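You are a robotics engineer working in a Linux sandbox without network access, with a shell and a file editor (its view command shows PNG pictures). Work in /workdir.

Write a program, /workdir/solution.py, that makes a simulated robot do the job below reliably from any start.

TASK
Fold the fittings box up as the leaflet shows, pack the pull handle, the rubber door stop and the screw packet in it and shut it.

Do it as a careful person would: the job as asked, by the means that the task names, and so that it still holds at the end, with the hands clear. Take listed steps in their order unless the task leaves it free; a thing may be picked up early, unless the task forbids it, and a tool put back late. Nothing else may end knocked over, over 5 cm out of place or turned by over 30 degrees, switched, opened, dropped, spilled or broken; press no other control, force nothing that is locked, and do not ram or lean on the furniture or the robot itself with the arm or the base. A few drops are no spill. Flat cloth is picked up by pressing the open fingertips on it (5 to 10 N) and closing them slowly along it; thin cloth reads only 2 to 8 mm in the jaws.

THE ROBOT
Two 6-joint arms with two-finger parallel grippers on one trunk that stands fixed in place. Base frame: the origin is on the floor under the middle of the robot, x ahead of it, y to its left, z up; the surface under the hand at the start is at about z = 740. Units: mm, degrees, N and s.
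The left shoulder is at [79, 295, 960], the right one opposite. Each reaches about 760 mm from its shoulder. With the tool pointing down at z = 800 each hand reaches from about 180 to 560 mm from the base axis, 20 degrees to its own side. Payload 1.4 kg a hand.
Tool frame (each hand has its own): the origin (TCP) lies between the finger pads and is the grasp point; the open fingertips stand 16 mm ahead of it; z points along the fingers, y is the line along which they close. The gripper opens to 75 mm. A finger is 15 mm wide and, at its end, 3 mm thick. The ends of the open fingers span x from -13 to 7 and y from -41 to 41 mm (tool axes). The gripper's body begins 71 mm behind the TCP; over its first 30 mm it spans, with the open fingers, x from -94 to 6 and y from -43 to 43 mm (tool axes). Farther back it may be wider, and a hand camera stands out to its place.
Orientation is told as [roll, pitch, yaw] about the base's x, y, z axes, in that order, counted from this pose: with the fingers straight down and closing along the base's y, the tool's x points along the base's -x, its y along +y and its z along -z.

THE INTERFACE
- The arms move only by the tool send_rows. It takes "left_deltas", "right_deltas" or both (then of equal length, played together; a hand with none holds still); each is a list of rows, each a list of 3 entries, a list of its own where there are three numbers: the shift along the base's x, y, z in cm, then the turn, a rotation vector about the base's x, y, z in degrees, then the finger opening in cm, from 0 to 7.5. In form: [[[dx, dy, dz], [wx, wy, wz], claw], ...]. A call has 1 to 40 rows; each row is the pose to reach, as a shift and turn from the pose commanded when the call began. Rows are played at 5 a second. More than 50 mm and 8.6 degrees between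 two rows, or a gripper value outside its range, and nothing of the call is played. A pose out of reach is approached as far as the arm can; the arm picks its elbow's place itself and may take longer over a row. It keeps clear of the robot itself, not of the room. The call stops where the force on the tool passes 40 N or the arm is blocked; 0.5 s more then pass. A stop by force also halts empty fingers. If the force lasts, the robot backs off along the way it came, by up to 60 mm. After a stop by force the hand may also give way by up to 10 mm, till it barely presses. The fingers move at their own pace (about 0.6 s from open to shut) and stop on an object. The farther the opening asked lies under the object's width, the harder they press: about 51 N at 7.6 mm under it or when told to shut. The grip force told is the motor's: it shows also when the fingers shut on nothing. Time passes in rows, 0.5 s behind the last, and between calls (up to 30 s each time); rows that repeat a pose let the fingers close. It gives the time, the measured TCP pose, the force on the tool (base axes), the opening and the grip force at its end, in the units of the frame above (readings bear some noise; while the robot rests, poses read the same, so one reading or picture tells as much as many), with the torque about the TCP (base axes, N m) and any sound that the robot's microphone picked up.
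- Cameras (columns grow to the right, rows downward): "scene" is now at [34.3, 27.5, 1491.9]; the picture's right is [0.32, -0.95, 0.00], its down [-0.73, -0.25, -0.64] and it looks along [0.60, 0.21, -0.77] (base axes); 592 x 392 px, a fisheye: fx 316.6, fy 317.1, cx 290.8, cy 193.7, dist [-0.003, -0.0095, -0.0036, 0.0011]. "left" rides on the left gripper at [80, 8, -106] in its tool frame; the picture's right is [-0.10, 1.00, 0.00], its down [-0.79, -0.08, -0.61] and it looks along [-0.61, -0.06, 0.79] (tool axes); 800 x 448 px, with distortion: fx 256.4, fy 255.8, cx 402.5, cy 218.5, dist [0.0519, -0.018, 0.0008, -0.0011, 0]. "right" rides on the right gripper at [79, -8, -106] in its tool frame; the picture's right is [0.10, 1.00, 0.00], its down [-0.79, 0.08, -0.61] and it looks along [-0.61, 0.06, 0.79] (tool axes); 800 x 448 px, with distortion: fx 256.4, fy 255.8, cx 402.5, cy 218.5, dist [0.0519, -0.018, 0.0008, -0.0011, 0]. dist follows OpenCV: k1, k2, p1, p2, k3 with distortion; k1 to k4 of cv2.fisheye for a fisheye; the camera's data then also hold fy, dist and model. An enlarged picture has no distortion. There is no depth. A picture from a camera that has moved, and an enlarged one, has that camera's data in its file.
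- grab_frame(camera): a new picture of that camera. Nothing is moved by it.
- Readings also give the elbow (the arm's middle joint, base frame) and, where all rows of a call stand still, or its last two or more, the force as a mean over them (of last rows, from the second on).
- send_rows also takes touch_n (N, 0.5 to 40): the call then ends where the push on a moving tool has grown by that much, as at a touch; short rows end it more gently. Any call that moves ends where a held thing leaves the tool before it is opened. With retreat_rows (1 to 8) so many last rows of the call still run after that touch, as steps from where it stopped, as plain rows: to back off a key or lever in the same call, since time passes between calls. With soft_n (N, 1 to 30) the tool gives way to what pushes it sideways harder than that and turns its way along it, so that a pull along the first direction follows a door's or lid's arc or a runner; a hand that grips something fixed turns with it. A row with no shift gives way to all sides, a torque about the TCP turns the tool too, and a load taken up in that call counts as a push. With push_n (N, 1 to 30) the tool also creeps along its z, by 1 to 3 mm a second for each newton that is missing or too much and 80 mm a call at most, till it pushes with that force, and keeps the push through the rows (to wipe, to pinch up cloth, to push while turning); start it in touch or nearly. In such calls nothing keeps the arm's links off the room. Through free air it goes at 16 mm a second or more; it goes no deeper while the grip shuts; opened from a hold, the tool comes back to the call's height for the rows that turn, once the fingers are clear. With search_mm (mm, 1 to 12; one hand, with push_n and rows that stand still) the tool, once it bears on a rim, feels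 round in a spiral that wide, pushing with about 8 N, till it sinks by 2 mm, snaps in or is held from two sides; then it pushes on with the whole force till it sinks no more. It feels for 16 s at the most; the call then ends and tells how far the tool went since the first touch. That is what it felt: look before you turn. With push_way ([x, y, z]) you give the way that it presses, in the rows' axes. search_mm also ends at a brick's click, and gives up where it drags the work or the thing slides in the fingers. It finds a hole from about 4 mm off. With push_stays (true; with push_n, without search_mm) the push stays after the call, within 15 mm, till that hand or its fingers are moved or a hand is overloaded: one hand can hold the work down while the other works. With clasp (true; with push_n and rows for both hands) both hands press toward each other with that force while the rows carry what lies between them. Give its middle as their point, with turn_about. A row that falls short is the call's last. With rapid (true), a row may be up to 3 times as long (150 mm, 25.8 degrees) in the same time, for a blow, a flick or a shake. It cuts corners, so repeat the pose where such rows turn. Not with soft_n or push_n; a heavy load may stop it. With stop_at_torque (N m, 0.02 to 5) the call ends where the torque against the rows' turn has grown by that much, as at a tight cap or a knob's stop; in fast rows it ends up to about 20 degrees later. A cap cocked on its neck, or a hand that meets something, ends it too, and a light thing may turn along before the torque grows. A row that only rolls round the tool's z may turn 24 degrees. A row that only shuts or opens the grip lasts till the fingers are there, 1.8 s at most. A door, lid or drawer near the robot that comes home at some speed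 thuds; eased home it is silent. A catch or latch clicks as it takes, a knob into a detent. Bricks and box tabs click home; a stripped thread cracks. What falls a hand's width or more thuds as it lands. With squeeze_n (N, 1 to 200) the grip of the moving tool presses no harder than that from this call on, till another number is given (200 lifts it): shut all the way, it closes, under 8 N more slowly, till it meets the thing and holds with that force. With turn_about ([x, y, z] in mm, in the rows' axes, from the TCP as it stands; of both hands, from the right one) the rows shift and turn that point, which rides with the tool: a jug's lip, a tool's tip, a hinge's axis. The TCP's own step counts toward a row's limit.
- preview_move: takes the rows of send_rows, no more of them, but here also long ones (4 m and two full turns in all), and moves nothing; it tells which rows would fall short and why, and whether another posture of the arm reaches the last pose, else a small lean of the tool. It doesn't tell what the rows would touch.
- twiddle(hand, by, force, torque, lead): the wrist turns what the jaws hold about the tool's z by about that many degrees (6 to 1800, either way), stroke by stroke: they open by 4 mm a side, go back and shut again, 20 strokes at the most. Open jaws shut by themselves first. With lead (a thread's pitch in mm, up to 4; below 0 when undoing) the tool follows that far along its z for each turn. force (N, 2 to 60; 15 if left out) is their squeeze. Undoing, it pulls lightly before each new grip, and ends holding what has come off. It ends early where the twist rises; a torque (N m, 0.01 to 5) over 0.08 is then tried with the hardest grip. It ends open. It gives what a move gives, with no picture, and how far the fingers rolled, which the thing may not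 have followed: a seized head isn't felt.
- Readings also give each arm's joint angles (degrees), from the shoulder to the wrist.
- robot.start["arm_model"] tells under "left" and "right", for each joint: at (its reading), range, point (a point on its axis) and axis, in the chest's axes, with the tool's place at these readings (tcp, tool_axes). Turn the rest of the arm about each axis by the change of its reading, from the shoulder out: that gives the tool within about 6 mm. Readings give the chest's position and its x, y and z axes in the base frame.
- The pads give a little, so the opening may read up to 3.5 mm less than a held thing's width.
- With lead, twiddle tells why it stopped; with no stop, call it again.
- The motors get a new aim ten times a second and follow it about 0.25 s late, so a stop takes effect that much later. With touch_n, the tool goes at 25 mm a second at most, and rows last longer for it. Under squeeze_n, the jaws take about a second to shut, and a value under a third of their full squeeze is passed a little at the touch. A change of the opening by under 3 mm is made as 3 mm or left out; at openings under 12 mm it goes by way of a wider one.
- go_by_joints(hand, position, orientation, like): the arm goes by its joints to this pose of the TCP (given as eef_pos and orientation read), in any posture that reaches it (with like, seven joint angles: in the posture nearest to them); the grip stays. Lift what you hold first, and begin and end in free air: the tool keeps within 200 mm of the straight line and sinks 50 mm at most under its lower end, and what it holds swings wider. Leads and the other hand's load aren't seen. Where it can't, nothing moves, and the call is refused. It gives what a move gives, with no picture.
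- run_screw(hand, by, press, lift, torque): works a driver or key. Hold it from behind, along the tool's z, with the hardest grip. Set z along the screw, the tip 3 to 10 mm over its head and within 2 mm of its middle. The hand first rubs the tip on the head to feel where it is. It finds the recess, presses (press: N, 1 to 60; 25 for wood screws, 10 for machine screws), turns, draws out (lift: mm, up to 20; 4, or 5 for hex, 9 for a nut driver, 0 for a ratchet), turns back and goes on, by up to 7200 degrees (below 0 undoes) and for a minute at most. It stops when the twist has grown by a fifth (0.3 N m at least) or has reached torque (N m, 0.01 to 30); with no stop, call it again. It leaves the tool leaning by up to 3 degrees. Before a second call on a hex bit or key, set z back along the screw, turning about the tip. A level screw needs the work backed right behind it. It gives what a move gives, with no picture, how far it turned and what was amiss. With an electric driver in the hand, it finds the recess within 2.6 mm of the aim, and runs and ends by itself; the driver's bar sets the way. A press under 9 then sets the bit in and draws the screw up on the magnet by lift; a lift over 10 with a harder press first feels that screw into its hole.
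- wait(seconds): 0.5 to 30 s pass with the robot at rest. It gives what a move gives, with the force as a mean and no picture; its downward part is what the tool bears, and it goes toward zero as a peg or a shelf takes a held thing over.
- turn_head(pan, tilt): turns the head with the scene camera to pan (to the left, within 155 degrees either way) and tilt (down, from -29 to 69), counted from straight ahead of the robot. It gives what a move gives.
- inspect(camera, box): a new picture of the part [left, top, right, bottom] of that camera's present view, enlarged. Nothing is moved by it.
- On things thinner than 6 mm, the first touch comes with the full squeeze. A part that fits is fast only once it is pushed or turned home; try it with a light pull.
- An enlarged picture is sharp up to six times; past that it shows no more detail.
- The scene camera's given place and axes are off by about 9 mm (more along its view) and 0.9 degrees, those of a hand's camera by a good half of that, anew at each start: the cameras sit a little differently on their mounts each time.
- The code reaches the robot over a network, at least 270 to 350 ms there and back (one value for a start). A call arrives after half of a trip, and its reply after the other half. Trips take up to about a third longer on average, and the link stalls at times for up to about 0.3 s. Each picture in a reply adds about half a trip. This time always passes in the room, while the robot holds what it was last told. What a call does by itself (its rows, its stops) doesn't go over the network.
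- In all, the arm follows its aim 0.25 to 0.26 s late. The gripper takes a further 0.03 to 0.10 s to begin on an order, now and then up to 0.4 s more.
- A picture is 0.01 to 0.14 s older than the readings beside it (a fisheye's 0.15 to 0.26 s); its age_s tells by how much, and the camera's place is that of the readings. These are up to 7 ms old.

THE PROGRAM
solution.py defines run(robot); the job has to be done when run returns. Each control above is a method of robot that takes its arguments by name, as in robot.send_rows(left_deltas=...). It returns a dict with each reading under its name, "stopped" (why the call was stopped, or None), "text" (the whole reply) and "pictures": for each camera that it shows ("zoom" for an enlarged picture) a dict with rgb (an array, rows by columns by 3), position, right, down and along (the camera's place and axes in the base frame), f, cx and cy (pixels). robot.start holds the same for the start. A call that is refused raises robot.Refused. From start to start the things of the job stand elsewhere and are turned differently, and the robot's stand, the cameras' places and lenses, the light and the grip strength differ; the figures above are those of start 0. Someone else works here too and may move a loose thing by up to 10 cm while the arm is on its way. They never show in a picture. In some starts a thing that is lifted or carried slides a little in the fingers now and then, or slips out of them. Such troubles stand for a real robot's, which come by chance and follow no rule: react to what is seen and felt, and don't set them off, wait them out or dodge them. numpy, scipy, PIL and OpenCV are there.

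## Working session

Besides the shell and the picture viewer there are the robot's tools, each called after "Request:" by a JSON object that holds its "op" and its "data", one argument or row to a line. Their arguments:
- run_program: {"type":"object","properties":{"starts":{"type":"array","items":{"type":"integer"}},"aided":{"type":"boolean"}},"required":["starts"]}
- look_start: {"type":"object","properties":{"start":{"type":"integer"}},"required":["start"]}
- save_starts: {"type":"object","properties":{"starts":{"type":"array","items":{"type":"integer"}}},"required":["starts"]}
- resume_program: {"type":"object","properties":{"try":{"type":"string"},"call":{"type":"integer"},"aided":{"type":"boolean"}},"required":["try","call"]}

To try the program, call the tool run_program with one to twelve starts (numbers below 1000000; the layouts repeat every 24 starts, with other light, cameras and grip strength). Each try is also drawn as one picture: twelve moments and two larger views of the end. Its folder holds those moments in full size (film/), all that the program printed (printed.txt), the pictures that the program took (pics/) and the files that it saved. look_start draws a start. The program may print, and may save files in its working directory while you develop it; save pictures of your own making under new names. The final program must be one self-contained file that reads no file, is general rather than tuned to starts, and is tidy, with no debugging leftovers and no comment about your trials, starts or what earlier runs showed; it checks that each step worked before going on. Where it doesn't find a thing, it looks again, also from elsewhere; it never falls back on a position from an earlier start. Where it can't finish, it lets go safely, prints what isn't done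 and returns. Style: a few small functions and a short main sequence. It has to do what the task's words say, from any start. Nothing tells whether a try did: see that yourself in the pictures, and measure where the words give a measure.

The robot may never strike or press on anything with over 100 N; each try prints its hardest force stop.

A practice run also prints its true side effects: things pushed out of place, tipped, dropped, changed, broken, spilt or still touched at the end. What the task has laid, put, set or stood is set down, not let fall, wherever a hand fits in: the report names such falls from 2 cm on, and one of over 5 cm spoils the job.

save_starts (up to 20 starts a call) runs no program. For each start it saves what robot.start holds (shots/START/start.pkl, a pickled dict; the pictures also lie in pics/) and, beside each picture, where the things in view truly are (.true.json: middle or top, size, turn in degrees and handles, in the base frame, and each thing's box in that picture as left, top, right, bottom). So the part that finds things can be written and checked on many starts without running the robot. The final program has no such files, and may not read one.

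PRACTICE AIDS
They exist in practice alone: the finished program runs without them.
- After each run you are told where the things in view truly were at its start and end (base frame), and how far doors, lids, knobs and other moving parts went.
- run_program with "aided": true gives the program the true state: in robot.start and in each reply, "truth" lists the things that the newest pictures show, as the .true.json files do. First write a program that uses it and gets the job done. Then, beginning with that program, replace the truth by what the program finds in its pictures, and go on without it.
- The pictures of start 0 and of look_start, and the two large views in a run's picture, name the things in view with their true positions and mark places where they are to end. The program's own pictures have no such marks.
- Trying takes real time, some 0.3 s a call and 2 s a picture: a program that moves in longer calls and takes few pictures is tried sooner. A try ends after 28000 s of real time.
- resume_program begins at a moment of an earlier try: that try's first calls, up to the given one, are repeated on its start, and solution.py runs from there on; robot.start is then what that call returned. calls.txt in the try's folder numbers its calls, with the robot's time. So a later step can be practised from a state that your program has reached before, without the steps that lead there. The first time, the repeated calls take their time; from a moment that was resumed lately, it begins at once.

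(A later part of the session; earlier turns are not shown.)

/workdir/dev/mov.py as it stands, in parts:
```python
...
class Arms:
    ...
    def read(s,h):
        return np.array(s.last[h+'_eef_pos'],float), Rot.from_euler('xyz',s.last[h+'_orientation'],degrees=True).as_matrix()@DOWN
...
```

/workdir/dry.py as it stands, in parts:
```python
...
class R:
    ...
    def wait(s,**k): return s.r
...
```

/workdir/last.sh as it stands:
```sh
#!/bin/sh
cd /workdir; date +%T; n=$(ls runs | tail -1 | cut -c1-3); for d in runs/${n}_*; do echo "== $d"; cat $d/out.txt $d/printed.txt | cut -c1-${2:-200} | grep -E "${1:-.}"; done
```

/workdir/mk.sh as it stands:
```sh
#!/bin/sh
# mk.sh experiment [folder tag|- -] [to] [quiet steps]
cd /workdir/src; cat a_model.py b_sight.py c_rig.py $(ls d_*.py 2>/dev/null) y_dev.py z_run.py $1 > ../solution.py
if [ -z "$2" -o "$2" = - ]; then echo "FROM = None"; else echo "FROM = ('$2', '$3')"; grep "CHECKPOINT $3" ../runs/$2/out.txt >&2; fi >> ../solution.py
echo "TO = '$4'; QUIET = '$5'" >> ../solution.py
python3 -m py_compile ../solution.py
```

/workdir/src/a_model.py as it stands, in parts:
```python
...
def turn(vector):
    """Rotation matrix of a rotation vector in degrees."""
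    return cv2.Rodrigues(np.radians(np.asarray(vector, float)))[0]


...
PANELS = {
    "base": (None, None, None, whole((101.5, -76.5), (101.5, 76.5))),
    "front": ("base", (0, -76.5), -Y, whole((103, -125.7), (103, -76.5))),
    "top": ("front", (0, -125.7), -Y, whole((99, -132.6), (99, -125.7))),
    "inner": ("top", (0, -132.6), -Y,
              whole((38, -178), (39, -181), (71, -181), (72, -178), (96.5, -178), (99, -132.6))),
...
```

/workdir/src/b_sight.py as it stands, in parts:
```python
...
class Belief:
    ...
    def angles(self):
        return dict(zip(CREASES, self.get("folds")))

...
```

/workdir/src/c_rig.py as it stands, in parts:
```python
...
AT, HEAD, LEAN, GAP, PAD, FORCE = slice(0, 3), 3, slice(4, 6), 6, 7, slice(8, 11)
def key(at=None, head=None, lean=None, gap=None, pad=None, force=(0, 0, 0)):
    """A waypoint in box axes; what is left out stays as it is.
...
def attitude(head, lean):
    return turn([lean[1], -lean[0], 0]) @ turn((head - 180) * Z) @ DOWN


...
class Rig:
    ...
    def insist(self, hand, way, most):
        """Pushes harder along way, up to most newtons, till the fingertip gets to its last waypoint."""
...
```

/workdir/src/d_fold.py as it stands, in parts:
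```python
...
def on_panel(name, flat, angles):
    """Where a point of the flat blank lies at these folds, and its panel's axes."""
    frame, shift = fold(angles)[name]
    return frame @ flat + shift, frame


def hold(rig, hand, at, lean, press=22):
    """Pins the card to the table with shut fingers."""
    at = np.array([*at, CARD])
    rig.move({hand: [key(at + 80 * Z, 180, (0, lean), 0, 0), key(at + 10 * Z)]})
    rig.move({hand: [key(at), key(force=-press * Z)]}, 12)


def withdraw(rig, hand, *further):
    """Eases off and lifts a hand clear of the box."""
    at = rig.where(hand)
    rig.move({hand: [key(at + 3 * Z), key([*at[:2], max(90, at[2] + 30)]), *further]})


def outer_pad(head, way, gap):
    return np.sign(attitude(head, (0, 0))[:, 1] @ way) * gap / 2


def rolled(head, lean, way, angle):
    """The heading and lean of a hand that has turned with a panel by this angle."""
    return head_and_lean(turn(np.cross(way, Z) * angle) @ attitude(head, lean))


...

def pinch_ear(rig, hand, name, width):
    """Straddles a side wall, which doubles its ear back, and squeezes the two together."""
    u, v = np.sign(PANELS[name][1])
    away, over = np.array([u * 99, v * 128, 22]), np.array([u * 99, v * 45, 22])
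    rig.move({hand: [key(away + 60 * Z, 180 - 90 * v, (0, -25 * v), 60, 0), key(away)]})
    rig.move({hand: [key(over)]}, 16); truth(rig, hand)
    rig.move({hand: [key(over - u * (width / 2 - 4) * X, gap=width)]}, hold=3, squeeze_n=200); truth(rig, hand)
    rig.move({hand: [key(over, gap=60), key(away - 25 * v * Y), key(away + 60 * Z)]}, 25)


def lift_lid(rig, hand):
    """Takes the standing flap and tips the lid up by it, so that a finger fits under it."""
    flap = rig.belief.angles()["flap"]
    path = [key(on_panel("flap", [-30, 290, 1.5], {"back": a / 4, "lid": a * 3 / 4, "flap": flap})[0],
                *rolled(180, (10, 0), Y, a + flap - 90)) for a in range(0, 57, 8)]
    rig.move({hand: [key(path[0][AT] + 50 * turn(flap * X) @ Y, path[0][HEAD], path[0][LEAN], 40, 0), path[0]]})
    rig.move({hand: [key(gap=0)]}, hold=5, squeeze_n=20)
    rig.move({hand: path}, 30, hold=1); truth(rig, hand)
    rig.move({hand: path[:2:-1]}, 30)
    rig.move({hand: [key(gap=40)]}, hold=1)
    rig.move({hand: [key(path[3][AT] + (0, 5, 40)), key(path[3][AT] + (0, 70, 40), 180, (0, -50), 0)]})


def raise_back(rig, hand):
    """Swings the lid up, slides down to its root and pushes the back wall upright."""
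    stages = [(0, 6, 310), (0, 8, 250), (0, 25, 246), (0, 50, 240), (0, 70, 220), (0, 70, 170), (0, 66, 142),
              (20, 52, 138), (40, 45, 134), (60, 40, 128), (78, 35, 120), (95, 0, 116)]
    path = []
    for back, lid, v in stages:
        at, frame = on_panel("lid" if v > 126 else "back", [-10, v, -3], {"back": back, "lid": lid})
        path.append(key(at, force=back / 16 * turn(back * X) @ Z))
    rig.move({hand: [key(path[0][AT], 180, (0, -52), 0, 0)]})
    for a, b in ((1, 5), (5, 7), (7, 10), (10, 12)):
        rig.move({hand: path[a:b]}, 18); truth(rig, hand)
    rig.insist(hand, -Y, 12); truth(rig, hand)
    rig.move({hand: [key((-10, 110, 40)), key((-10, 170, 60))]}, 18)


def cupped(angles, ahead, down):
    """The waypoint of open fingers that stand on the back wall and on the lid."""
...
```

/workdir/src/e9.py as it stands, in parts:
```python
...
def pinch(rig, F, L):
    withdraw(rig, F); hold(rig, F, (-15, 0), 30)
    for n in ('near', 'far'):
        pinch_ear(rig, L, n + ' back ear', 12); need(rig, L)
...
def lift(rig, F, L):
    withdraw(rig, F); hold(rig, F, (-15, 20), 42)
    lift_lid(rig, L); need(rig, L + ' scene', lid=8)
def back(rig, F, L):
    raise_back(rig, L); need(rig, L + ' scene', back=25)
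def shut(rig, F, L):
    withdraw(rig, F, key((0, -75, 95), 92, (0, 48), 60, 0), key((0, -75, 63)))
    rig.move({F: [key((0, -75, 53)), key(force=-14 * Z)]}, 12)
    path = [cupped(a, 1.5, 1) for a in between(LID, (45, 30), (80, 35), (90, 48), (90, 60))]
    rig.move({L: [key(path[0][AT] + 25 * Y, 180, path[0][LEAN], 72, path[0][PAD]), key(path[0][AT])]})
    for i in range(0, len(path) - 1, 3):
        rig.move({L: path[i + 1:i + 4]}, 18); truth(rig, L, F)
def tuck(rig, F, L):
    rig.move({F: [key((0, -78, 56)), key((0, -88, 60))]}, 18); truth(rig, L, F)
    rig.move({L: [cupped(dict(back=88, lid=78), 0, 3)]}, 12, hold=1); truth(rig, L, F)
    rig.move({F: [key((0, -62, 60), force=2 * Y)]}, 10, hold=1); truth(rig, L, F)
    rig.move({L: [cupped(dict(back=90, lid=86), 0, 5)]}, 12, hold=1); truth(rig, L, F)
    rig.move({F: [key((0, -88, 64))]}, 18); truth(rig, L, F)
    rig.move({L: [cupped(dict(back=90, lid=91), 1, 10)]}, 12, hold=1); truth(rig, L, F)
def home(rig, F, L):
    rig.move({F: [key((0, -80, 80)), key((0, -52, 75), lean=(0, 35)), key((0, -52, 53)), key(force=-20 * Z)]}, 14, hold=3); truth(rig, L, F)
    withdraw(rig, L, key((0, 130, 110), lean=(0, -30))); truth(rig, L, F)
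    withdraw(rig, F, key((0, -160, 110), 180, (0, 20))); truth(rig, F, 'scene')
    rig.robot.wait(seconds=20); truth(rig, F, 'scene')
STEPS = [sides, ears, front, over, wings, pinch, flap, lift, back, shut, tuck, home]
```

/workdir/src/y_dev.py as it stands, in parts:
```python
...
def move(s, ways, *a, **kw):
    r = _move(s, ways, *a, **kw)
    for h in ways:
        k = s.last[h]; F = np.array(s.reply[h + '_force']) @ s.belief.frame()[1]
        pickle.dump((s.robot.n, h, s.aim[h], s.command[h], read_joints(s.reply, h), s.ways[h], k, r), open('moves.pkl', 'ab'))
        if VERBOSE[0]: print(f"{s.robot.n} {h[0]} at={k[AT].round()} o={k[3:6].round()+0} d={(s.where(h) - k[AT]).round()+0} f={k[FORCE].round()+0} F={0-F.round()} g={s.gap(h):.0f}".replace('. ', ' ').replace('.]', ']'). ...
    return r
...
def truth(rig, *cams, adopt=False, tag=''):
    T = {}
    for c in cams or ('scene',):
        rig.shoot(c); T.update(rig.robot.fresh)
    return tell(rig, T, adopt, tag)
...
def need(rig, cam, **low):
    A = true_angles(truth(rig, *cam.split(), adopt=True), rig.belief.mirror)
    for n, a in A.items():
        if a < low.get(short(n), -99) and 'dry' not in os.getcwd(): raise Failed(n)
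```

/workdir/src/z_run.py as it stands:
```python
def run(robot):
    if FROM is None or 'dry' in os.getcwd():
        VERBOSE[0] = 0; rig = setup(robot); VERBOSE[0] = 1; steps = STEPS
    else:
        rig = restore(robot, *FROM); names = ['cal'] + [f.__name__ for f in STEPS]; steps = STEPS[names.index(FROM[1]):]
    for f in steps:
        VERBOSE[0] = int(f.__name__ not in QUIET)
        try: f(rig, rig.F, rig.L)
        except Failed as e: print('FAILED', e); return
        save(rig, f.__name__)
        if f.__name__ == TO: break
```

```bash
cd /workdir && ./last.sh . 170
```

```text
13:00:39
== runs/045_start18
155 l at=-22 133 90 o=180 0 25 d=0 0 1 f=0 0 0 F=0 1 3 g=1
156 l at=-15 0 13 o=180 0 30 d=-2 -2 0 f=0 0 0 F=0 0 -2 g=1
157 l at=-15 0 3 o=180 0 30 d=-6 -5 -6 f=0 0 -22 F=-2 3 -24 g=0
158 r at=-99 128 22 o=90 0 -25 d=-1 2 0 f=0 0 0 F=-1 -1 -3 g=61
159 r at=-99 45 22 o=90 0 -25 d=1 3 0 f=0 0 0 F=2 -4 -1 g=61
   T 160  front=90 top=79 inner=100 fs=89 ffe=90 fbe=72 ns=90 nfe=90 nbe=134 nw=91 x=385 y=98
161 r at=-97 45 22 o=90 0 -25 d=-2 0 -1 f=0 0 0 F=3 -4 -1 g=12
   T 162  nbe=167
163 r at=-99 128 82 o=90 0 -25 d=-1 0 -1 f=0 0 0 F=1 1 3 g=60
   T 164  nbe=92
165 r at=99 128 22 o=90 0 -25 d=-3 -2 0 f=0 0 0 F=-1 1 -1 g=60
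CLOSE 166 15
166 r at=99 45 22 o=90 0 -25 d=-1 2 0 f=0 0 0 F=7 -7 0 g=60
   T 167  fbe=140 fw=93
CLOSE 168 9
168 r at=97 45 22 o=90 0 -25 d=3 -7 4 f=0 0 0 F=-7 6 2 g=12
   T 169  fs=90 fbe=169
CLOSE 170 19
170 r at=99 128 82 o=90 0 -25 d=-1 -1 1 f=0 0 0 F=1 0 2 g=60
   T 171  fs=89 fbe=74
CHECKPOINT pinch 171
172 r at=-15 262 13 o=180 0 -2 d=-3 -1 -1 f=0 0 0 F=1 0 -1 g=57
173 r at=-15 262 3 o=180 0 -2 d=-2 -3 -5 f=0 -4 -23 F=4 -2 -22 g=51
174 r at=-15 266 3 o=180 0 47 d=-4 2 -3 f=0 0 -14 F=2 -4 -14 g=36
   T 175 -2 gap 51.2 36.5 flap=52
176 r at=-15 262 48 o=180 0 0 d=0 -1 1 f=0 0 0 F=-3 3 1 g=57
   T 177  flap=25
178 r at=-15 317 5 o=180 0 -2 d=-2 -1 -1 f=0 0 0 F=0 0 -2 g=70
179 r at=-15 269 31 o=180 0 0 d=0 11 2 f=0 -3 0 F=4 -7 -1 g=70
180 r at=-15 269 31 o=180 0 0 d=0 -8 0 f=0 -6 0 F=0 -4 -2 g=70
   T 181  flap=108
182 r at=-15 303 79 o=180 0 0 d=1 4 -2 f=0 0 0 F=0 1 2 g=70
   T 183  flap=55
CHECKPOINT flap 183
184 l at=-19 -5 90 o=180 0 30 d=1 -1 1 f=0 0 0 F=-1 -1 2 g=1
185 l at=-15 20 13 o=180 0 42 d=-2 0 2 f=0 0 0 F=-1 0 -3 g=1
186 l at=-15 20 3 o=180 0 42 d=-6 -5 -2 f=0 0 -22 F=2 -5 -33 g=1
187 r at=-30 281 19 o=183 11 -35 d=-1 1 1 f=0 0 0 F=0 -1 -2 g=40
188 r at=-30 281 19 o=183 11 -35 d=-1 0 -1 f=0 0 0 F=0 0 -2 g=13
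189 r at=-30 196 152 o=178 10 21 d=1 7 0 f=0 0 0 F=3 -6 2 g=2
   T 190  inner=84 back=10 lid=40 flap=60 fs=90 tilt=2
191 r at=-30 260 86 o=181 10 -11 d=1 2 1 f=0 0 0 F=-4 2 0 g=2
192 r at=-30 260 86 o=181 10 -11 d=0 0 0 f=0 0 0 F=0 1 -2 g=40
193 r at=-30 330 126 o=180 0 -50 d=-1 -2 -1 f=0 0 0 F=5 2 0 g=0
   T 195  top=95 back=-1 flap=55 y=100 yaw=-2
CHECKPOINT lift 195
196 r at=-10 309 16 o=180 0 -52 d=-2 0 1 f=0 0 0 F=3 -1 -2 g=0
197 r at=-10 162 89 o=180 0 -52 d=-2 5 -5 f=0 0 0 F=5 -4 -2 g=0
   T 198  back=10 lid=51
199 r at=-10 136 15 o=180 0 -52 d=-2 1 -2 f=0 0 0 F=3 -2 -2 g=0
   T 200  back=8
201 r at=-10 105 47 o=180 0 -52 d=2 23 -19 f=0 -3 2 F=0 -12 6 g=0
   T 202  back=11 lid=56 fbe=75 y=102
NOTE 203 ['stopped in row 4 (left hand): the force on the tool passed its limit at 40 N (the readings are from after the stop); the commanded pose is now the measured one
204 l at=-15 20 3 o=180 0 42 d=-1 -18 -10 f=0 0 -22 F=4 9 -33 g=0
204 r at=-10 78 41 o=180 0 -52 d=6 33 -14 f=0 0 0 F=-2 -2 0 g=0
   T 205  back=6 lid=86 fbe=93 x=389 y=117 tilt=0
206 r at=-10 78 41 o=183 2 -48 d=6 24 -8 f=0 -3 0 F=0 -14 -1 g=0
207 r at=-10 78 41 o=183 2 -48 d=6 23 -9 f=0 -6 0 F=3 -19 -8 g=0
208 r at=-10 78 41 o=183 2 -48 d=6 22 -9 f=0 -9 0 F=3 -22 -7 g=0
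209 r at=-10 78 41 o=183 2 -48 d=6 21 -8 f=0 -12 0 F=3 -25 -7 g=0
   T 210  back=10 lid=94 fbe=100 nbe=103
211 r at=-10 170 60 o=183 2 -48 d=-3 1 -1 f=0 0 0 F=-3 2 2 g=0
   T 213  back=0 lid=52 fbe=93 nbe=92
FAILED back
```

```bash
cd /workdir/src && python3 - <<'E'
s=open('d_fold.py').read()
i=s.index('def pinch_ear')
s=s[:i]+'''def pinch_ear(rig, hand, name, width):
    """Straddles a side wall, which doubles its ear back, and squeezes the two together."""
    u, v = np.sign(PANELS[name][1])
    away, over = np.array([u * 99, v * 128, 24]), np.array([u * 99, v * 52, 24])
    rig.move({hand: [key(away + 55 * Z, 180 - 90 * v, (0, -25 * v), 60, 0), key(away)]})
    rig.move({hand: [key(over)]}, 16); truth(rig, hand)
    rig.move({hand: [key(over - u * (width / 2 - 4) * X, gap=width)]}, hold=3, squeeze_n=200); truth(rig, hand)
    rig.move({hand: [key(over, gap=50), key(over + 28 * v * Y), key(over + 28 * v * Y + 55 * Z)]}, 25)


def lift_lid(rig, hand):
    """Takes the standing flap and draws the lid and the back wall up by it, so that a finger fits under them."""
    flap = rig.belief.angles()["flap"]
    path = [key(on_panel("flap", [-30, 292, 1.5], {"back": a, "lid": -max(0, a - 40) / 2, "flap": flap})[0],
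                *rolled(180, (10, 0), Y, min(a, 20 + a / 2) + flap - 90)) for a in range(0, 65, 8)]
    rig.move({hand: [key(path[0][AT] + 50 * turn(flap * X) @ Y, path[0][HEAD], path[0][LEAN], 40, 0), path[0]]})
    rig.move({hand: [key(gap=0)]}, hold=7, squeeze_n=20)
    rig.move({hand: path}, 30, hold=1); truth(rig, hand)
    rig.move({hand: path[:2:-1]}, 30)
    rig.move({hand: [key(gap=40)]}, hold=1)
    at = path[3][AT]
    rig.move({hand: [key(at + (0, 5, 40)), key(at + (0, 70, 30)), key((-10, 325, 40), 180, (0, -45), 0)]})


def lid_path(stages):
    """Waypoints of a fingertip on the lid's outside: (back wall's fold, lid's fold, mm from the crease, push)."""
    path = []
    for back, lid, reach, push in stages:
        at, frame = on_panel("lid", [-10, 125.6 + reach, -3], {"back": back, "lid": lid})
        path.append(key(at, 180, (0, np.interp(back + lid, (100, 180), (-52, -30))), 0, 0, push * frame[:, 2]))
    return path


def raise_back(rig, hand):
    """Reaches under the lid and pushes on it near its crease, which brings the back wall up first."""
    rig.move({hand: [key((-10, 250, 40), 180, (0, -52), 0, 0), key((-10, 170, 40))]}, 25); truth(rig, hand)
    for k in lid_path([(30, 30, 15, 0), (50, 20, 18, 1), (70, 20, 22, 2), (92, 20, 28, 3)]):
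        rig.move({hand: [k]}, 18); truth(rig, hand)
'''
open('d_fold.py','w').write(s)
s=open('e9.py').read()
s=s.replace("hold(rig, F, (-15, 0), 30)","hold(rig, F, (-15, -12), 32)")
i=s.index('def back')
s=s[:i]+'''def back(rig, F, L):
    raise_back(rig, L)
    rig.move({L: [key((-10, 120, 60)), key((-10, 200, 50))]}, 18); need(rig, L + ' scene', back=25)
def astride(lean, gap, force=0, depth=17):
    return key((-20, -78.5, 52 - depth), 180, (0, lean), gap, outer_pad(180, -Y, gap), -force * Z)
def shut(rig, F, L):
    k = astride(48, 20)
    withdraw(rig, F, key(k[AT] + (0, -10, 45), 180, (0, 48), 20, k[PAD]), key(k[AT] + (0, -8, 12)))
    rig.move({F: [k, astride(48, 20, 7)]}, 12); truth(rig, F)
    raise_back(rig, L)
    for k in lid_path([(92, 40, 42, 3), (92, 55, 52, 2), (92, 63, 58, 2)]):
        rig.move({L: [k]}, 18); truth(rig, L, F)
def tuck(rig, F, L):
    for lean, gap in ((30, 18), (12, 15)):
        rig.move({F: [astride(lean, gap)]}, 18); truth(rig, L, F)
    rig.move({L: lid_path([(92, 75, 60, 5)])}, 12, hold=1); truth(rig, L, F)
    rig.move({L: lid_path([(92, 84, 60, 7)]), F: [astride(32, 18)]}, 12, hold=1); truth(rig, L, F)
    rig.move({F: [key((-20, -90, 56), lean=(0, 40))]}, 12); truth(rig, L, F)
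def home(rig, F, L):
    rig.move({F: [key((-20, -90, 80)), key((-20, -52, 75), lean=(0, 30), gap=0, pad=0), key((-20, -52, 53)), key(force=-10 * Z)]}, 14, hold=3); truth(rig, L, F)
    withdraw(rig, L, key((0, 130, 110), lean=(0, -30))); truth(rig, L, F)
    withdraw(rig, F, key((0, -160, 110), 180, (0, 20))); truth(rig, F, 'scene')
    rig.robot.wait(seconds=30); truth(rig, F, 'scene')
STEPS = [sides, ears, front, over, wings, pinch, flap, lift, back, shut, tuck, home]
'''
open('e9.py','w').write(s)
E
cd /workdir && ./mk.sh e9.py 040_start18 wings x "pinch flap" && python3 dry.py | tail -14
```

```text
CHECKPOINT front 85
CHECKPOINT over 109
CHECKPOINT wings 134
CHECKPOINT pinch 151
CHECKPOINT flap 162
CLIP 166 left [24.5 81.4 84.4 87.1 76.3 73. ]
CLIP 167 left [ 17.   89.2  80.9 102.1  82.3  89. ]
CLIP 168 left [16.  80.3 87.4 90.1 84.5 77.2]
CHECKPOINT lift 174
CHECKPOINT back 187
CHECKPOINT shut 209
CHECKPOINT tuck 224
CHECKPOINT home 236
CHECKPOINT wings 154
```

Request:
{"op": "resume_program", "data": {
  "try": "040_start18",
  "call": 154,
  "aided": true
}}

```text
start 18: the program ran to its end; ended at 465 s after 41 calls; force stops 0; side effects: fit box is still touched; fit box roll is still touched; picture: runs/046_start18/film.png
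truly, at the start (base frame, mm): fittings box middle [418.0, 125.0, 741.0], turned 176.0 degrees; pull handle middle [531.0, 391.0, 750.0], turned -100.0 degrees; fittings box inside top [417.0, 123.0, 743.0], turned 176.0 degrees; rubber door stop middle [724.0, 457.0, 750.0], turned -167.0 degrees; screw packet middle [626.0, -102.0, 750.0], turned 10.0 degrees; fittings box right lid wing middle [288.0, -67.0, 741.0], turned to 0.0 degrees (shut 90.0, open 0.0); fittings box right back ear middle [285.0, 33.0, 741.0], turned to 0.0 degrees (shut 90.0, open 0.0); fittings box lid middle [404.0, -72.0, 741.0], turned to 0.0 degrees (shut 90.0, open 0.0); fittings box back wall middle [410.0, 24.0, 741.0], turned to -0.0 degrees (shut 90.0, open 0.0); fittings box right side middle [292.0, 133.0, 741.0], turned to 0.0 degrees (shut 90.0, open 0.0); fittings box lid flap middle [397.0, -163.0, 741.0], turned to 0.0 degrees (shut 90.0, open 0.0); hanger screw middle [420.0, 553.0, 762.0], turned 0.0 degrees; hanger screw middle [420.0, 578.0, 762.0], turned 0.0 degrees; hanger screw middle [420.0, 603.0, 762.0], turned 0.0 degrees; screw block middle [420.0, 590.0, 750.0], turned -90.0 degrees; hanger screw middle [420.0, 628.0, 762.0], turned 0.0 degrees
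truly, at the end (base frame, mm): fittings box middle [386.0, 101.0, 741.0], turned 179.0 degrees; pull handle middle [531.0, 391.0, 750.0], turned -100.0 degrees; fittings box inside top [386.0, 99.0, 743.0], turned 179.0 degrees; rubber door stop middle [724.0, 457.0, 750.0], turned -167.0 degrees; screw packet middle [626.0, -102.0, 750.0], turned 10.0 degrees; fittings box lid flap middle [381.0, -169.0, 808.0], turned to 54.7 degrees (shut 90.0, open 0.0); fittings box inner wall middle [388.0, 171.0, 767.0], turned to 92.7 degrees (shut 90.0, open 0.0); fittings box right back ear middle [311.0, 29.0, 766.0], turned to 90.5 degrees (shut 90.0, open 0.0); fittings box back wall middle [385.0, 1.0, 748.0], turned to 14.7 degrees (shut 90.0, open 0.0); fittings box right side middle [285.0, 103.0, 766.0], turned to 90.1 degrees (shut 90.0, open 0.0); fittings box wall top middle [388.0, 175.0, 791.0], turned to 86.5 degrees (shut 90.0, open 0.0); fittings box left back ear middle [459.0, 27.0, 766.0], turned to 92.0 degrees (shut 90.0, open 0.0); fittings box right front ear middle [316.0, 176.0, 766.0], turned to 89.6 degrees (shut 90.0, open 0.0); fittings box left side middle [488.0, 99.0, 766.0], turned to 89.5 degrees (shut 90.0, open 0.0); fittings box left front ear middle [460.0, 173.0, 766.0], turned to 89.6 degrees (shut 90.0, open 0.0); fittings box lid middle [383.0, -92.0, 772.0], turned to -0.3 degrees (shut 90.0, open 0.0)
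truly, parts that move: fittings box right lid wing turns from 90 (shut) to 0 (open) degrees: 0 at the start, 0 to 91.1 on the way, 91.1 at the end; fittings box right back ear turns from 90 (shut) to 0 (open) degrees: 0 at the start, 0 to 162.9 on the way, 90.5 at the end; fittings box lid turns from 90 (shut) to 0 (open) degrees: 0 at the start, -0.7 to 13.3 on the way, -0.3 at the end; fittings box back wall turns from 90 (shut) to 0 (open) degrees: -0 at the start, -0.9 to 42.9 on the way, 14.7 at the end; fittings box right side turns from 90 (shut) to 0 (open) degrees: 0 at the start, 0 to 90.1 on the way, 90.1 at the end; fittings box lid flap turns from 90 (shut) to 0 (open) degrees: 0 at the start, 0 to 107.8 on the way, 54.7 at the end; fittings box left back ear turns from 90 (shut) to 0 (open) degrees: 71.8 at the start, 71.8 to 167.6 on the way, 92 at the end; fittings box left lid wing turns from 90 (shut) to 0 (open) degrees: 92.8 at the start, 92.8 to 92.8 on the way, 92.8 at the end
```

```bash
cd /workdir && ./last.sh . 170
```

```text
13:07:40
== runs/046_start18
   T 160  top=80 inner=99 fs=89 ffe=90 fbe=72 fw=93 ns=90 nfe=90 nbe=127 nw=91 x=386 y=99
   T 162  nbe=163
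   T 164  nbe=90
   T 167  fbe=132
CLOSE 168 24
   T 169  fbe=168
   T 171  fbe=92
CHECKPOINT pinch 171
   T 175 -2 gap 51.0 36.3 flap=52
   T 177  flap=24
   T 181  flap=108
   T 183  flap=55
CHECKPOINT flap 183
184 l at=-14 -14 90 o=180 0 32 d=2 -2 0 f=0 0 0 F=0 0 3 g=1
185 l at=-15 20 13 o=180 0 42 d=-1 0 0 f=0 0 0 F=-1 0 -1 g=1
186 l at=-15 20 3 o=180 0 42 d=-4 1 -5 f=0 0 -22 F=-1 -8 -28 g=1
187 r at=-30 282 21 o=183 11 -35 d=-1 1 1 f=0 0 0 F=0 -1 -2 g=40
188 r at=-30 282 21 o=183 11 -35 d=1 2 -1 f=0 0 0 F=0 -2 -2 g=4
189 r at=-30 179 181 o=179 10 17 d=3 4 -1 f=0 0 0 F=2 -6 2 g=2
   T 190  front=89 top=86 inner=93 back=43 lid=13 flap=52 y=101
191 r at=-30 256 103 o=181 10 -11 d=3 1 1 f=0 0 0 F=-5 2 0 g=2
192 r at=-30 256 103 o=181 10 -11 d=-2 1 0 f=0 0 0 F=1 -1 -2 g=40
193 r at=-10 325 40 o=180 0 -45 d=-1 -1 -1 f=0 0 0 F=4 2 -1 g=0
   T 195  back=15 lid=-0 flap=55
FAILED lid
```

```bash
cd /workdir && sed -i "s/need(rig, L + ' scene', lid=8)/need(rig, L + ' scene')/" src/e9.py && sed -i "s/key((-10, 250, 40), 180, (0, -52), 0, 0), key((-10, 170, 40))/key((-10, 270, 25), 180, (0, -52), 0, 0), key((-10, 170, 30))/" src/d_fold.py && ./mk.sh e9.py 046_start18 flap x "lift"
```

```text
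CHECKPOINT flap 183
```

Request:
{"op": "resume_program", "data": {
  "try": "046_start18",
  "call": 183,
  "aided": true
}}

```text
start 18: the program ran to its end; ended at 573 s after 77 calls; force stops 0; side effects: none; picture: runs/047_start18/film.png
truly, at the start (base frame, mm): fittings box middle [418.0, 125.0, 741.0], turned 176.0 degrees; pull handle middle [531.0, 391.0, 750.0], turned -100.0 degrees; fittings box inside top [417.0, 123.0, 743.0], turned 176.0 degrees; rubber door stop middle [724.0, 457.0, 750.0], turned -167.0 degrees; screw packet middle [626.0, -102.0, 750.0], turned 10.0 degrees; fittings box right lid wing middle [288.0, -67.0, 741.0], turned to 0.0 degrees (shut 90.0, open 0.0); fittings box right back ear middle [285.0, 33.0, 741.0], turned to 0.0 degrees (shut 90.0, open 0.0); fittings box lid middle [404.0, -72.0, 741.0], turned to 0.0 degrees (shut 90.0, open 0.0); fittings box back wall middle [410.0, 24.0, 741.0], turned to -0.0 degrees (shut 90.0, open 0.0); fittings box right side middle [292.0, 133.0, 741.0], turned to 0.0 degrees (shut 90.0, open 0.0); fittings box lid flap middle [397.0, -163.0, 741.0], turned to 0.0 degrees (shut 90.0, open 0.0); hanger screw middle [420.0, 553.0, 762.0], turned 0.0 degrees; hanger screw middle [420.0, 578.0, 762.0], turned 0.0 degrees; hanger screw middle [420.0, 603.0, 762.0], turned 0.0 degrees; screw block middle [420.0, 590.0, 750.0], turned -90.0 degrees; hanger screw middle [420.0, 628.0, 762.0], turned 0.0 degrees
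truly, at the end (base frame, mm): fittings box middle [387.0, 163.0, 741.0], turned 180.0 degrees; pull handle middle [531.0, 391.0, 750.0], turned -100.0 degrees; fittings box inside top [387.0, 162.0, 743.0], turned 180.0 degrees; rubber door stop middle [724.0, 457.0, 750.0], turned -167.0 degrees; screw packet middle [626.0, -102.0, 750.0], turned 10.0 degrees; fittings box wall top middle [388.0, 237.0, 791.0], turned to 81.7 degrees (shut 90.0, open 0.0); fittings box lid middle [387.0, 50.0, 850.0], turned to 37.7 degrees (shut 90.0, open 0.0); fittings box front wall middle [388.0, 240.0, 766.0], turned to 89.5 degrees (shut 90.0, open 0.0); fittings box inner wall middle [388.0, 233.0, 767.0], turned to 97.4 degrees (shut 90.0, open 0.0); fittings box lid flap middle [387.0, 62.0, 932.0], turned to 60.1 degrees (shut 90.0, open 0.0); fittings box right lid wing middle [290.0, 69.0, 854.0], turned to 91.1 degrees (shut 90.0, open 0.0); fittings box left lid wing middle [483.0, 68.0, 854.0], turned to 92.8 degrees (shut 90.0, open 0.0); fittings box back wall middle [387.0, 70.0, 760.0], turned to 48.7 degrees (shut 90.0, open 0.0); fittings box left side middle [489.0, 163.0, 766.0], turned to 89.5 degrees (shut 90.0, open 0.0); fittings box right back ear middle [313.0, 90.0, 766.0], turned to 90.2 degrees (shut 90.0, open 0.0); fittings box left back ear middle [461.0, 91.0, 766.0], turned to 91.7 degrees (shut 90.0, open 0.0)
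truly, parts that move: fittings box right lid wing turns from 90 (shut) to 0 (open) degrees: 0 at the start, 0 to 91.1 on the way, 91.1 at the end; fittings box right back ear turns from 90 (shut) to 0 (open) degrees: 0 at the start, 0 to 162.9 on the way, 90.2 at the end; fittings box lid turns from 90 (shut) to 0 (open) degrees: 0 at the start, -0.2 to 68.1 on the way, 37.7 at the end; fittings box back wall turns from 90 (shut) to 0 (open) degrees: -0 at the start, -0.1 to 90.6 on the way, 48.7 at the end; fittings box right side turns from 90 (shut) to 0 (open) degrees: 0 at the start, 0 to 90.1 on the way, 90.1 at the end; fittings box lid flap turns from 90 (shut) to 0 (open) degrees: 0 at the start, 0 to 107.8 on the way, 60.1 at the end; fittings box left back ear turns from 90 (shut) to 0 (open) degrees: 71.8 at the start, 71.8 to 167.6 on the way, 91.7 at the end; fittings box left lid wing turns from 90 (shut) to 0 (open) degrees: 92.8 at the start, 92.8 to 92.8 on the way, 92.8 at the end
```

```bash
cd /workdir && ./last.sh . 170
```

```text
13:17:59
== runs/047_start18
   T 190  front=90 top=81 inner=98 back=43 lid=13 flap=52 fs=90 fbe=92 fw=93 ns=90 nbe=90 nw=91 x=386 y=100
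   T 195  back=15 lid=-0 flap=54 ffe=90 nfe=90
CHECKPOINT lift 195
196 r at=-10 170 30 o=180 0 -52 d=2 14 11 f=0 0 0 F=2 -13 -8 g=0
   T 197  back=26 lid=12 flap=88 y=102
198 r at=-10 130 37 o=180 0 -52 d=1 2 2 f=0 0 0 F=3 -2 -2 g=0
   T 199  lid=37 flap=55
200 r at=-10 118 54 o=180 0 -52 d=2 3 -6 f=0 -1 0 F=0 -2 3 g=0
   T 201  back=37 lid=35
202 r at=-10 98 70 o=180 0 -52 d=0 4 -3 f=0 -2 0 F=0 -3 3 g=0
   T 203  back=57
204 r at=-10 68 78 o=180 0 -49 d=-1 -1 -1 f=0 -3 -1 F=4 -4 -1 g=0
   T 205  back=82
206 r at=-10 200 50 o=180 0 -49 d=-5 -1 -1 f=0 0 0 F=2 0 -2 g=0
   T 208  back=35 lid=23
CHECKPOINT back 208
209 l at=-20 -86 47 o=180 0 48 d=0 -1 1 f=0 0 0 F=-1 -1 -2 g=20
210 l at=-20 -78 35 o=180 0 48 d=-3 -3 -7 f=0 0 -7 F=0 -1 -5 g=20
   T 211  back=32 lid=22
212 r at=-10 170 30 o=180 0 -52 d=2 0 0 f=0 0 0 F=-4 0 2 g=0
   T 213  
214 r at=-10 130 37 o=180 0 -52 d=-1 2 -2 f=0 0 0 F=1 -1 2 g=0
   T 215  back=37
216 r at=-10 118 54 o=180 0 -52 d=-1 0 -3 f=0 -1 0 F=1 -1 4 g=0
   T 217  back=48
218 r at=-10 98 70 o=180 0 -52 d=-1 -1 0 f=0 -2 0 F=0 -2 4 g=0
   T 219  back=68 lid=26
220 r at=-10 68 78 o=180 0 -49 d=1 0 -1 f=0 -3 -1 F=4 -4 -2 g=0
   T 221  back=87 lid=33
222 r at=-10 50 85 o=180 0 -43 d=1 5 -7 f=0 -2 -2 F=4 -6 -2 g=0
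   T 224  back=90 lid=43 tilt=2
225 r at=-10 34 83 o=180 0 -39 d=1 16 -10 f=0 -1 -2 F=4 -8 -3 g=0
   T 227  lid=56 nbe=92
228 r at=-10 24 79 o=180 0 -37 d=2 15 -9 f=0 -1 -2 F=4 -9 -3 g=0
   T 230  lid=63 fbe=93 tilt=0
CHECKPOINT shut 230
NOTE 231 ['stopped in row 5 (left hand): the held thing left the tool; the commanded pose is now the measured one']
232 r at=-10 24 79 o=180 0 -37 d=2 9 -4 f=0 -1 -2 F=-2 -5 -5 g=0
232 l at=-20 -78 35 o=180 0 30 d=-1 -10 -4 f=0 0 0 F=0 2 1 g=18
   T 234  lid=57 flap=75 y=110
NOTE 235 ['stopped in row 6 (left hand): the held thing left the tool; the commanded pose is now the measured one']
236 r at=-10 24 79 o=180 0 -37 d=1 7 -2 f=0 -1 -2 F=-4 -2 -4 g=0
236 l at=-20 -78 35 o=180 0 12 d=-1 -12 -3 f=0 0 0 F=-1 1 0 g=14
   T 238  lid=54 flap=100 y=113
239 r at=-10 17 68 o=180 0 -34 d=4 5 3 f=0 -1 -5 F=2 -7 -8 g=0
   T 241  lid=61 flap=105 x=389 y=120
242 r at=-10 15 59 o=180 0 -31 d=3 5 7 f=0 0 -7 F=3 -7 -13 g=0
242 l at=-20 -78 35 o=180 0 32 d=-3 -16 -9 f=0 0 0 F=0 3 0 g=18
   T 244  lid=68 flap=99
245 l at=-20 -90 56 o=180 0 40 d=-2 -15 -16 f=0 0 0 F=1 1 8 g=20
   T 247  flap=93 nbe=90 y=131 tilt=4
CHECKPOINT tuck 247
NOTE 248 ['stopped in row 6 (left hand): the held thing left the tool; the commanded pose is now the measured one']
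249 r at=-10 15 59 o=180 0 -31 d=4 -7 13 f=0 0 -7 F=-2 -4 -18 g=0
249 l at=-20 -52 53 o=180 0 30 d=-1 -38 8 f=0 0 0 F=0 2 2 g=0
   T 251  lid=58 flap=102 y=136 tilt=0
252 r at=0 130 110 o=180 0 -30 d=-3 0 -4 f=0 0 0 F=-5 3 1 g=0
   T 254  back=49 lid=38 flap=60 x=387 y=163
255 l at=0 -160 110 o=180 0 20 d=0 2 3 f=0 0 0 F=5 -2 0 g=0
   T 257  fbe=92
   T 260  
CHECKPOINT home 260
```

```bash
cd /workdir/src && python3 - <<'E'
s=open('e9.py').read()
i=s.index('def astride')
s=s[:i]+'''def shut(rig, F, L):
    withdraw(rig, F, key((0, -75, 95), 92, (0, 48), 60, 0), key((0, -75, 63)))
    rig.move({F: [key((0, -75, 53)), key(force=-14 * Z)]}, 12)
    path = lid_path([(25, 20, 42, 0), (40, 25, 42, 0.5), (55, 28, 42, 1), (70, 32, 42, 1.5), (85, 38, 42, 2), (90, 45, 42, 2), (90, 54, 42, 2)])
    rig.move({L: path[:5]}, 18); truth(rig, L, F)
    rig.move({L: path[5:]}, 18); truth(rig, L, F, adopt=True)
def tuck(rig, F, L):
    rig.move({F: [key((0, -78, 57)), key((0, -125, 65)), key((0, -110, 140), lean=(0, 40)), key((0, -68, 145))]}, 25); truth(rig, L, F, adopt=True)
    for lid, flap, push in ((60, 55, 0), (62, 70, 1), (64, 85, 2), (67, 100, 3), (73, 102, 3), (79, 100, 3)):
        at, frame = on_panel('flap', [0, 268.5 + 26, -2], dict(back=90, lid=lid, flap=flap))
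        rig.move({F: [key(at, force=push * frame[:, 2])], L: lid_path([(90, lid, 42, 2 + (lid > 70))])}, 12); truth(rig, L, F)
    rig.move({L: lid_path([(90, 84, 42, 5)])}, 12, hold=1)
    rig.move({F: [key((0, -90, 62))]}, 12); truth(rig, L, F)
def home(rig, F, L):
    rig.move({F: [key((0, -90, 95)), key((0, -50, 95), lean=(0, 30)), key((0, -54, 53)), key(force=-8 * Z)]}, 14, hold=3); truth(rig, L, F)
    withdraw(rig, L, key((0, 130, 110), lean=(0, -30))); truth(rig, L, F)
    withdraw(rig, F, key((0, -160, 110), 180, (0, 20))); truth(rig, F, 'scene')
    rig.robot.wait(seconds=30); truth(rig, F, 'scene')
STEPS = [sides, ears, front, over, wings, pinch, flap, lift, back, shut, tuck, home]
'''
open('e9.py','w').write(s)
E
cd /workdir && ./mk.sh e9.py 047_start18 back x ""
```

```text
CHECKPOINT back 208
```

Request:
{"op": "resume_program", "data": {
  "try": "047_start18",
  "call": 208,
  "aided": true
}}

```text
start 18: the program ran to its end; ended at 570 s after 45 calls; force stops 0; side effects: none; picture: runs/048_start18/film.png
truly, at the start (base frame, mm): fittings box middle [418.0, 125.0, 741.0], turned 176.0 degrees; pull handle middle [531.0, 391.0, 750.0], turned -100.0 degrees; fittings box inside top [417.0, 123.0, 743.0], turned 176.0 degrees; rubber door stop middle [724.0, 457.0, 750.0], turned -167.0 degrees; screw packet middle [626.0, -102.0, 750.0], turned 10.0 degrees; fittings box right lid wing middle [288.0, -67.0, 741.0], turned to 0.0 degrees (shut 90.0, open 0.0); fittings box right back ear middle [285.0, 33.0, 741.0], turned to 0.0 degrees (shut 90.0, open 0.0); fittings box lid middle [404.0, -72.0, 741.0], turned to 0.0 degrees (shut 90.0, open 0.0); fittings box back wall middle [410.0, 24.0, 741.0], turned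 to -0.0 degrees (shut 90.0, open 0.0); fittings box right side middle [292.0, 133.0, 741.0], turned to 0.0 degrees (shut 90.0, open 0.0); fittings box lid flap middle [397.0, -163.0, 741.0], turned to 0.0 degrees (shut 90.0, open 0.0); hanger screw middle [420.0, 553.0, 762.0], turned 0.0 degrees; hanger screw middle [420.0, 578.0, 762.0], turned 0.0 degrees; hanger screw middle [420.0, 603.0, 762.0], turned 0.0 degrees; screw block middle [420.0, 590.0, 750.0], turned -90.0 degrees; hanger screw middle [420.0, 628.0, 762.0], turned 0.0 degrees
truly, at the end (base frame, mm): fittings box middle [387.0, 109.0, 741.0], turned 176.0 degrees; pull handle middle [531.0, 391.0, 750.0], turned -100.0 degrees; fittings box inside top [387.0, 107.0, 743.0], turned 176.0 degrees; rubber door stop middle [724.0, 457.0, 750.0], turned -167.0 degrees; screw packet middle [626.0, -102.0, 750.0], turned 10.0 degrees; fittings box lid middle [380.0, 13.0, 849.0], turned to 51.0 degrees (shut 90.0, open 0.0); fittings box lid flap middle [382.0, 40.0, 934.0], turned to 32.5 degrees (shut 90.0, open 0.0); fittings box left lid wing middle [477.0, 25.0, 849.0], turned to 92.6 degrees (shut 90.0, open 0.0); fittings box back wall middle [380.0, 17.0, 760.0], turned to 49.2 degrees (shut 90.0, open 0.0); fittings box wall top middle [392.0, 182.0, 791.0], turned to 81.5 degrees (shut 90.0, open 0.0); fittings box right lid wing middle [285.0, 39.0, 849.0], turned to 91.1 degrees (shut 90.0, open 0.0); fittings box front wall middle [393.0, 186.0, 766.0], turned to 89.5 degrees (shut 90.0, open 0.0); fittings box left back ear middle [456.0, 30.0, 766.0], turned to 88.7 degrees (shut 90.0, open 0.0); fittings box inner wall middle [392.0, 179.0, 767.0], turned to 97.5 degrees (shut 90.0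, open 0.0); fittings box right back ear middle [308.0, 41.0, 766.0], turned to 89.3 degrees (shut 90.0, open 0.0); fittings box left side middle [488.0, 102.0, 766.0], turned to 89.5 degrees (shut 90.0, open 0.0)
truly, parts that move: fittings box right lid wing turns from 90 (shut) to 0 (open) degrees: 0 at the start, 0 to 91.1 on the way, 91.1 at the end; fittings box right back ear turns from 90 (shut) to 0 (open) degrees: 0 at the start, 0 to 90.5 on the way, 89.3 at the end; fittings box lid turns from 90 (shut) to 0 (open) degrees: 0 at the start, -0.2 to 88.3 on the way, 51 at the end; fittings box back wall turns from 90 (shut) to 0 (open) degrees: -0 at the start, -0 to 90.5 on the way, 49.2 at the end; fittings box right side turns from 90 (shut) to 0 (open) degrees: 0 at the start, 0 to 90.1 on the way, 90.1 at the end; fittings box lid flap turns from 90 (shut) to 0 (open) degrees: 0 at the start, 0 to 97.3 on the way, 32.5 at the end; fittings box inner wall turns from 90 (shut) to 0 (open) degrees: 99 at the start, 97.5 to 99 on the way, 97.5 at the end; fittings box front wall turns from 90 (shut) to 0 (open) degrees: 89.5 at the start, 89.4 to 89.7 on the way, 89.5 at the end
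```

```bash
cd /workdir && ./last.sh . 170
```

```text
13:26:32
== runs/048_start18
209 l at=0 -75 63 o=92 0 48 d=-1 1 -1 f=0 0 0 F=0 0 -2 g=60
210 l at=0 -75 53 o=92 0 48 d=-2 -1 -2 f=0 0 -14 F=2 -1 -14 g=60
211 r at=-10 62 88 o=180 0 -46 d=1 -1 0 f=0 -2 -1 F=3 -4 -2 g=0
   T 213  front=90 top=82 inner=98 back=81 lid=37 flap=55 fs=90 fbe=92 fw=93 ns=90 nbe=90 nw=91 x=387 y=107
214 r at=-10 45 79 o=180 0 -40 d=1 -2 3 f=0 -1 -2 F=4 -4 -4 g=0
   T 216  back=90 lid=45
CHECKPOINT shut 216
217 l at=0 -68 145 o=91 0 40 d=0 -2 1 f=0 0 0 F=-3 3 0 g=60
   T 219  
220 l at=0 -72 114 o=91 0 40 d=-1 -2 0 f=0 0 0 F=0 0 -3 g=60
220 r at=-10 42 75 o=180 0 -38 d=1 1 2 f=0 -1 -2 F=3 -5 -3 g=0
   T 222  lid=52 flap=72
223 l at=0 -71 103 o=91 0 40 d=0 -3 -1 f=0 1 -1 F=0 2 -4 g=60
223 r at=-10 42 74 o=180 0 -38 d=1 1 2 f=0 -1 -2 F=3 -4 -2 g=0
   T 225  lid=55 flap=81
226 l at=0 -68 93 o=91 0 40 d=-2 -2 -2 f=0 2 -1 F=0 3 -4 g=60
226 r at=-10 41 73 o=180 0 -37 d=1 1 2 f=0 -1 -2 F=4 -4 -3 g=0
   T 228  lid=58 flap=93
229 l at=0 -64 82 o=91 -1 40 d=-1 0 -1 f=0 3 -1 F=0 4 -2 g=60
229 r at=-10 40 71 o=180 0 -36 d=1 3 -1 f=0 -1 -2 F=5 -5 -3 g=0
   T 231  back=86 lid=74 flap=85 y=104 yaw=-2
232 l at=0 -66 67 o=91 -1 40 d=-1 1 0 f=0 3 0 F=0 2 -2 g=60
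232 r at=-10 38 67 o=180 0 -35 d=1 7 -2 f=0 -1 -3 F=3 -6 -5 g=0
   T 234  lid=78 flap=83 y=102
235 l at=0 -68 52 o=91 -1 40 d=-1 -3 1 f=0 3 0 F=0 3 -4 g=60
235 r at=-10 36 63 o=180 0 -33 d=1 7 1 f=0 -1 -3 F=3 -6 -6 g=0
   T 237  back=88 lid=76 flap=85
238 r at=-10 35 59 o=180 0 -32 d=1 6 5 f=0 -1 -5 F=4 -6 -7 g=0
239 l at=0 -90 62 o=91 -1 40 d=1 0 0 f=0 0 0 F=0 -1 3 g=60
   T 241  back=90 lid=84 flap=51
CHECKPOINT tuck 241
242 l at=0 -54 53 o=91 0 30 d=-4 2 3 f=0 0 -8 F=2 -1 -13 g=59
   T 244  lid=88 flap=10 nfe=90
245 r at=0 130 110 o=180 0 -30 d=0 0 0 f=0 0 0 F=-5 2 1 g=0
   T 247  
248 l at=0 -160 110 o=180 0 20 d=1 -1 1 f=0 0 0 F=0 -1 3 g=60
   T 250  back=49 lid=51 flap=32 fbe=89 y=109 yaw=-4
   T 253  
CHECKPOINT home 253
```

```bash
cd /workdir/src && python3 - <<'E'
s=open('e9.py').read()
i=s.index('def shut')
s=s[:i]+'''def astride(lean, out=0, force=(0, 0, 0)):
    """The waypoint of a finger that lies over the front wall's inner edge, or is drawn out along itself."""
    return key((-20, -68, 52) + attitude(180, (0, lean))[:, 2] * (6 - out), 180, (0, lean), 21, outer_pad(180, Y, 21), force)
def spread(lid, push, lift=0):
    at, frame = on_panel("lid", [-10, 232, -3], {"back": 90, "lid": lid})
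    return key(at, 180, (0, lid - 90 - lift), 70, outer_pad(180, -Y, 70), push * frame[:, 2])
def shut(rig, F, L):
    withdraw(rig, F, key((-20, -90, 95)), astride(48, 25))
    rig.move({F: [astride(48), astride(48, force=-8 * Z)]}, 12)
    path = lid_path([(25, 20, 36, 0), (40, 25, 36, 0.5), (55, 28, 36, 1), (70, 32, 36, 1.5), (85, 38, 36, 2), (90, 48, 36, 2), (90, 60, 36, 2)])
    rig.move({L: path}, 18); truth(rig, L, F)
    rig.move({L: [key(path[-1][AT], gap=g, pad=outer_pad(180, Y, g), force=path[-1][FORCE]) for g in range(0, 71, 10)]}, 10); truth(rig, L, F)
    rig.move({L: [spread(58, 0.5), spread(68, 0.5)]}, 14); truth(rig, L, F)
def tuck(rig, F, L):
    rig.move({F: [astride(30, force=Y - 4 * Z), astride(13, force=2 * Y)], L: [spread(64, 0), spread(60, 0)]}, 18); truth(rig, L, F)
    rig.move({L: [spread(72, 2)]}, 12, hold=1); truth(rig, L, F)
    rig.move({L: [spread(82, 4)], F: [astride(30, force=2 * Y)]}, 12, hold=1); truth(rig, L, F)
    rig.insist(L, -Z, 10); truth(rig, L, F)
    rig.move({F: [astride(32, 30)]}, 12); truth(rig, L, F)
def home(rig, F, L):
    rig.move({L: [spread(91, 6)]}, 12, hold=2); truth(rig, L, F)
    withdraw(rig, L, key((0, 130, 110), lean=(0, -30))); truth(rig, L, F)
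    withdraw(rig, F, key((0, -160, 110), 180, (0, 20))); truth(rig, F, 'scene')
    rig.robot.wait(seconds=30); truth(rig, F, 'scene')
STEPS = [sides, ears, front, over, wings, pinch, flap, lift, back, shut, tuck, home]
'''
open('e9.py','w').write(s)
E
cd /workdir && ./mk.sh e9.py 047_start18 back x "" && python3 dry.py | tail -7
```

```text
CLOSE 205 13
CHECKPOINT tuck 212
CLOSE 213 3
CLIP 216 left [-47.1  79.2  16.4  86.9   0.4 -46.6]
CLOSE 216 12
CHECKPOINT home 224
CHECKPOINT back 208
```

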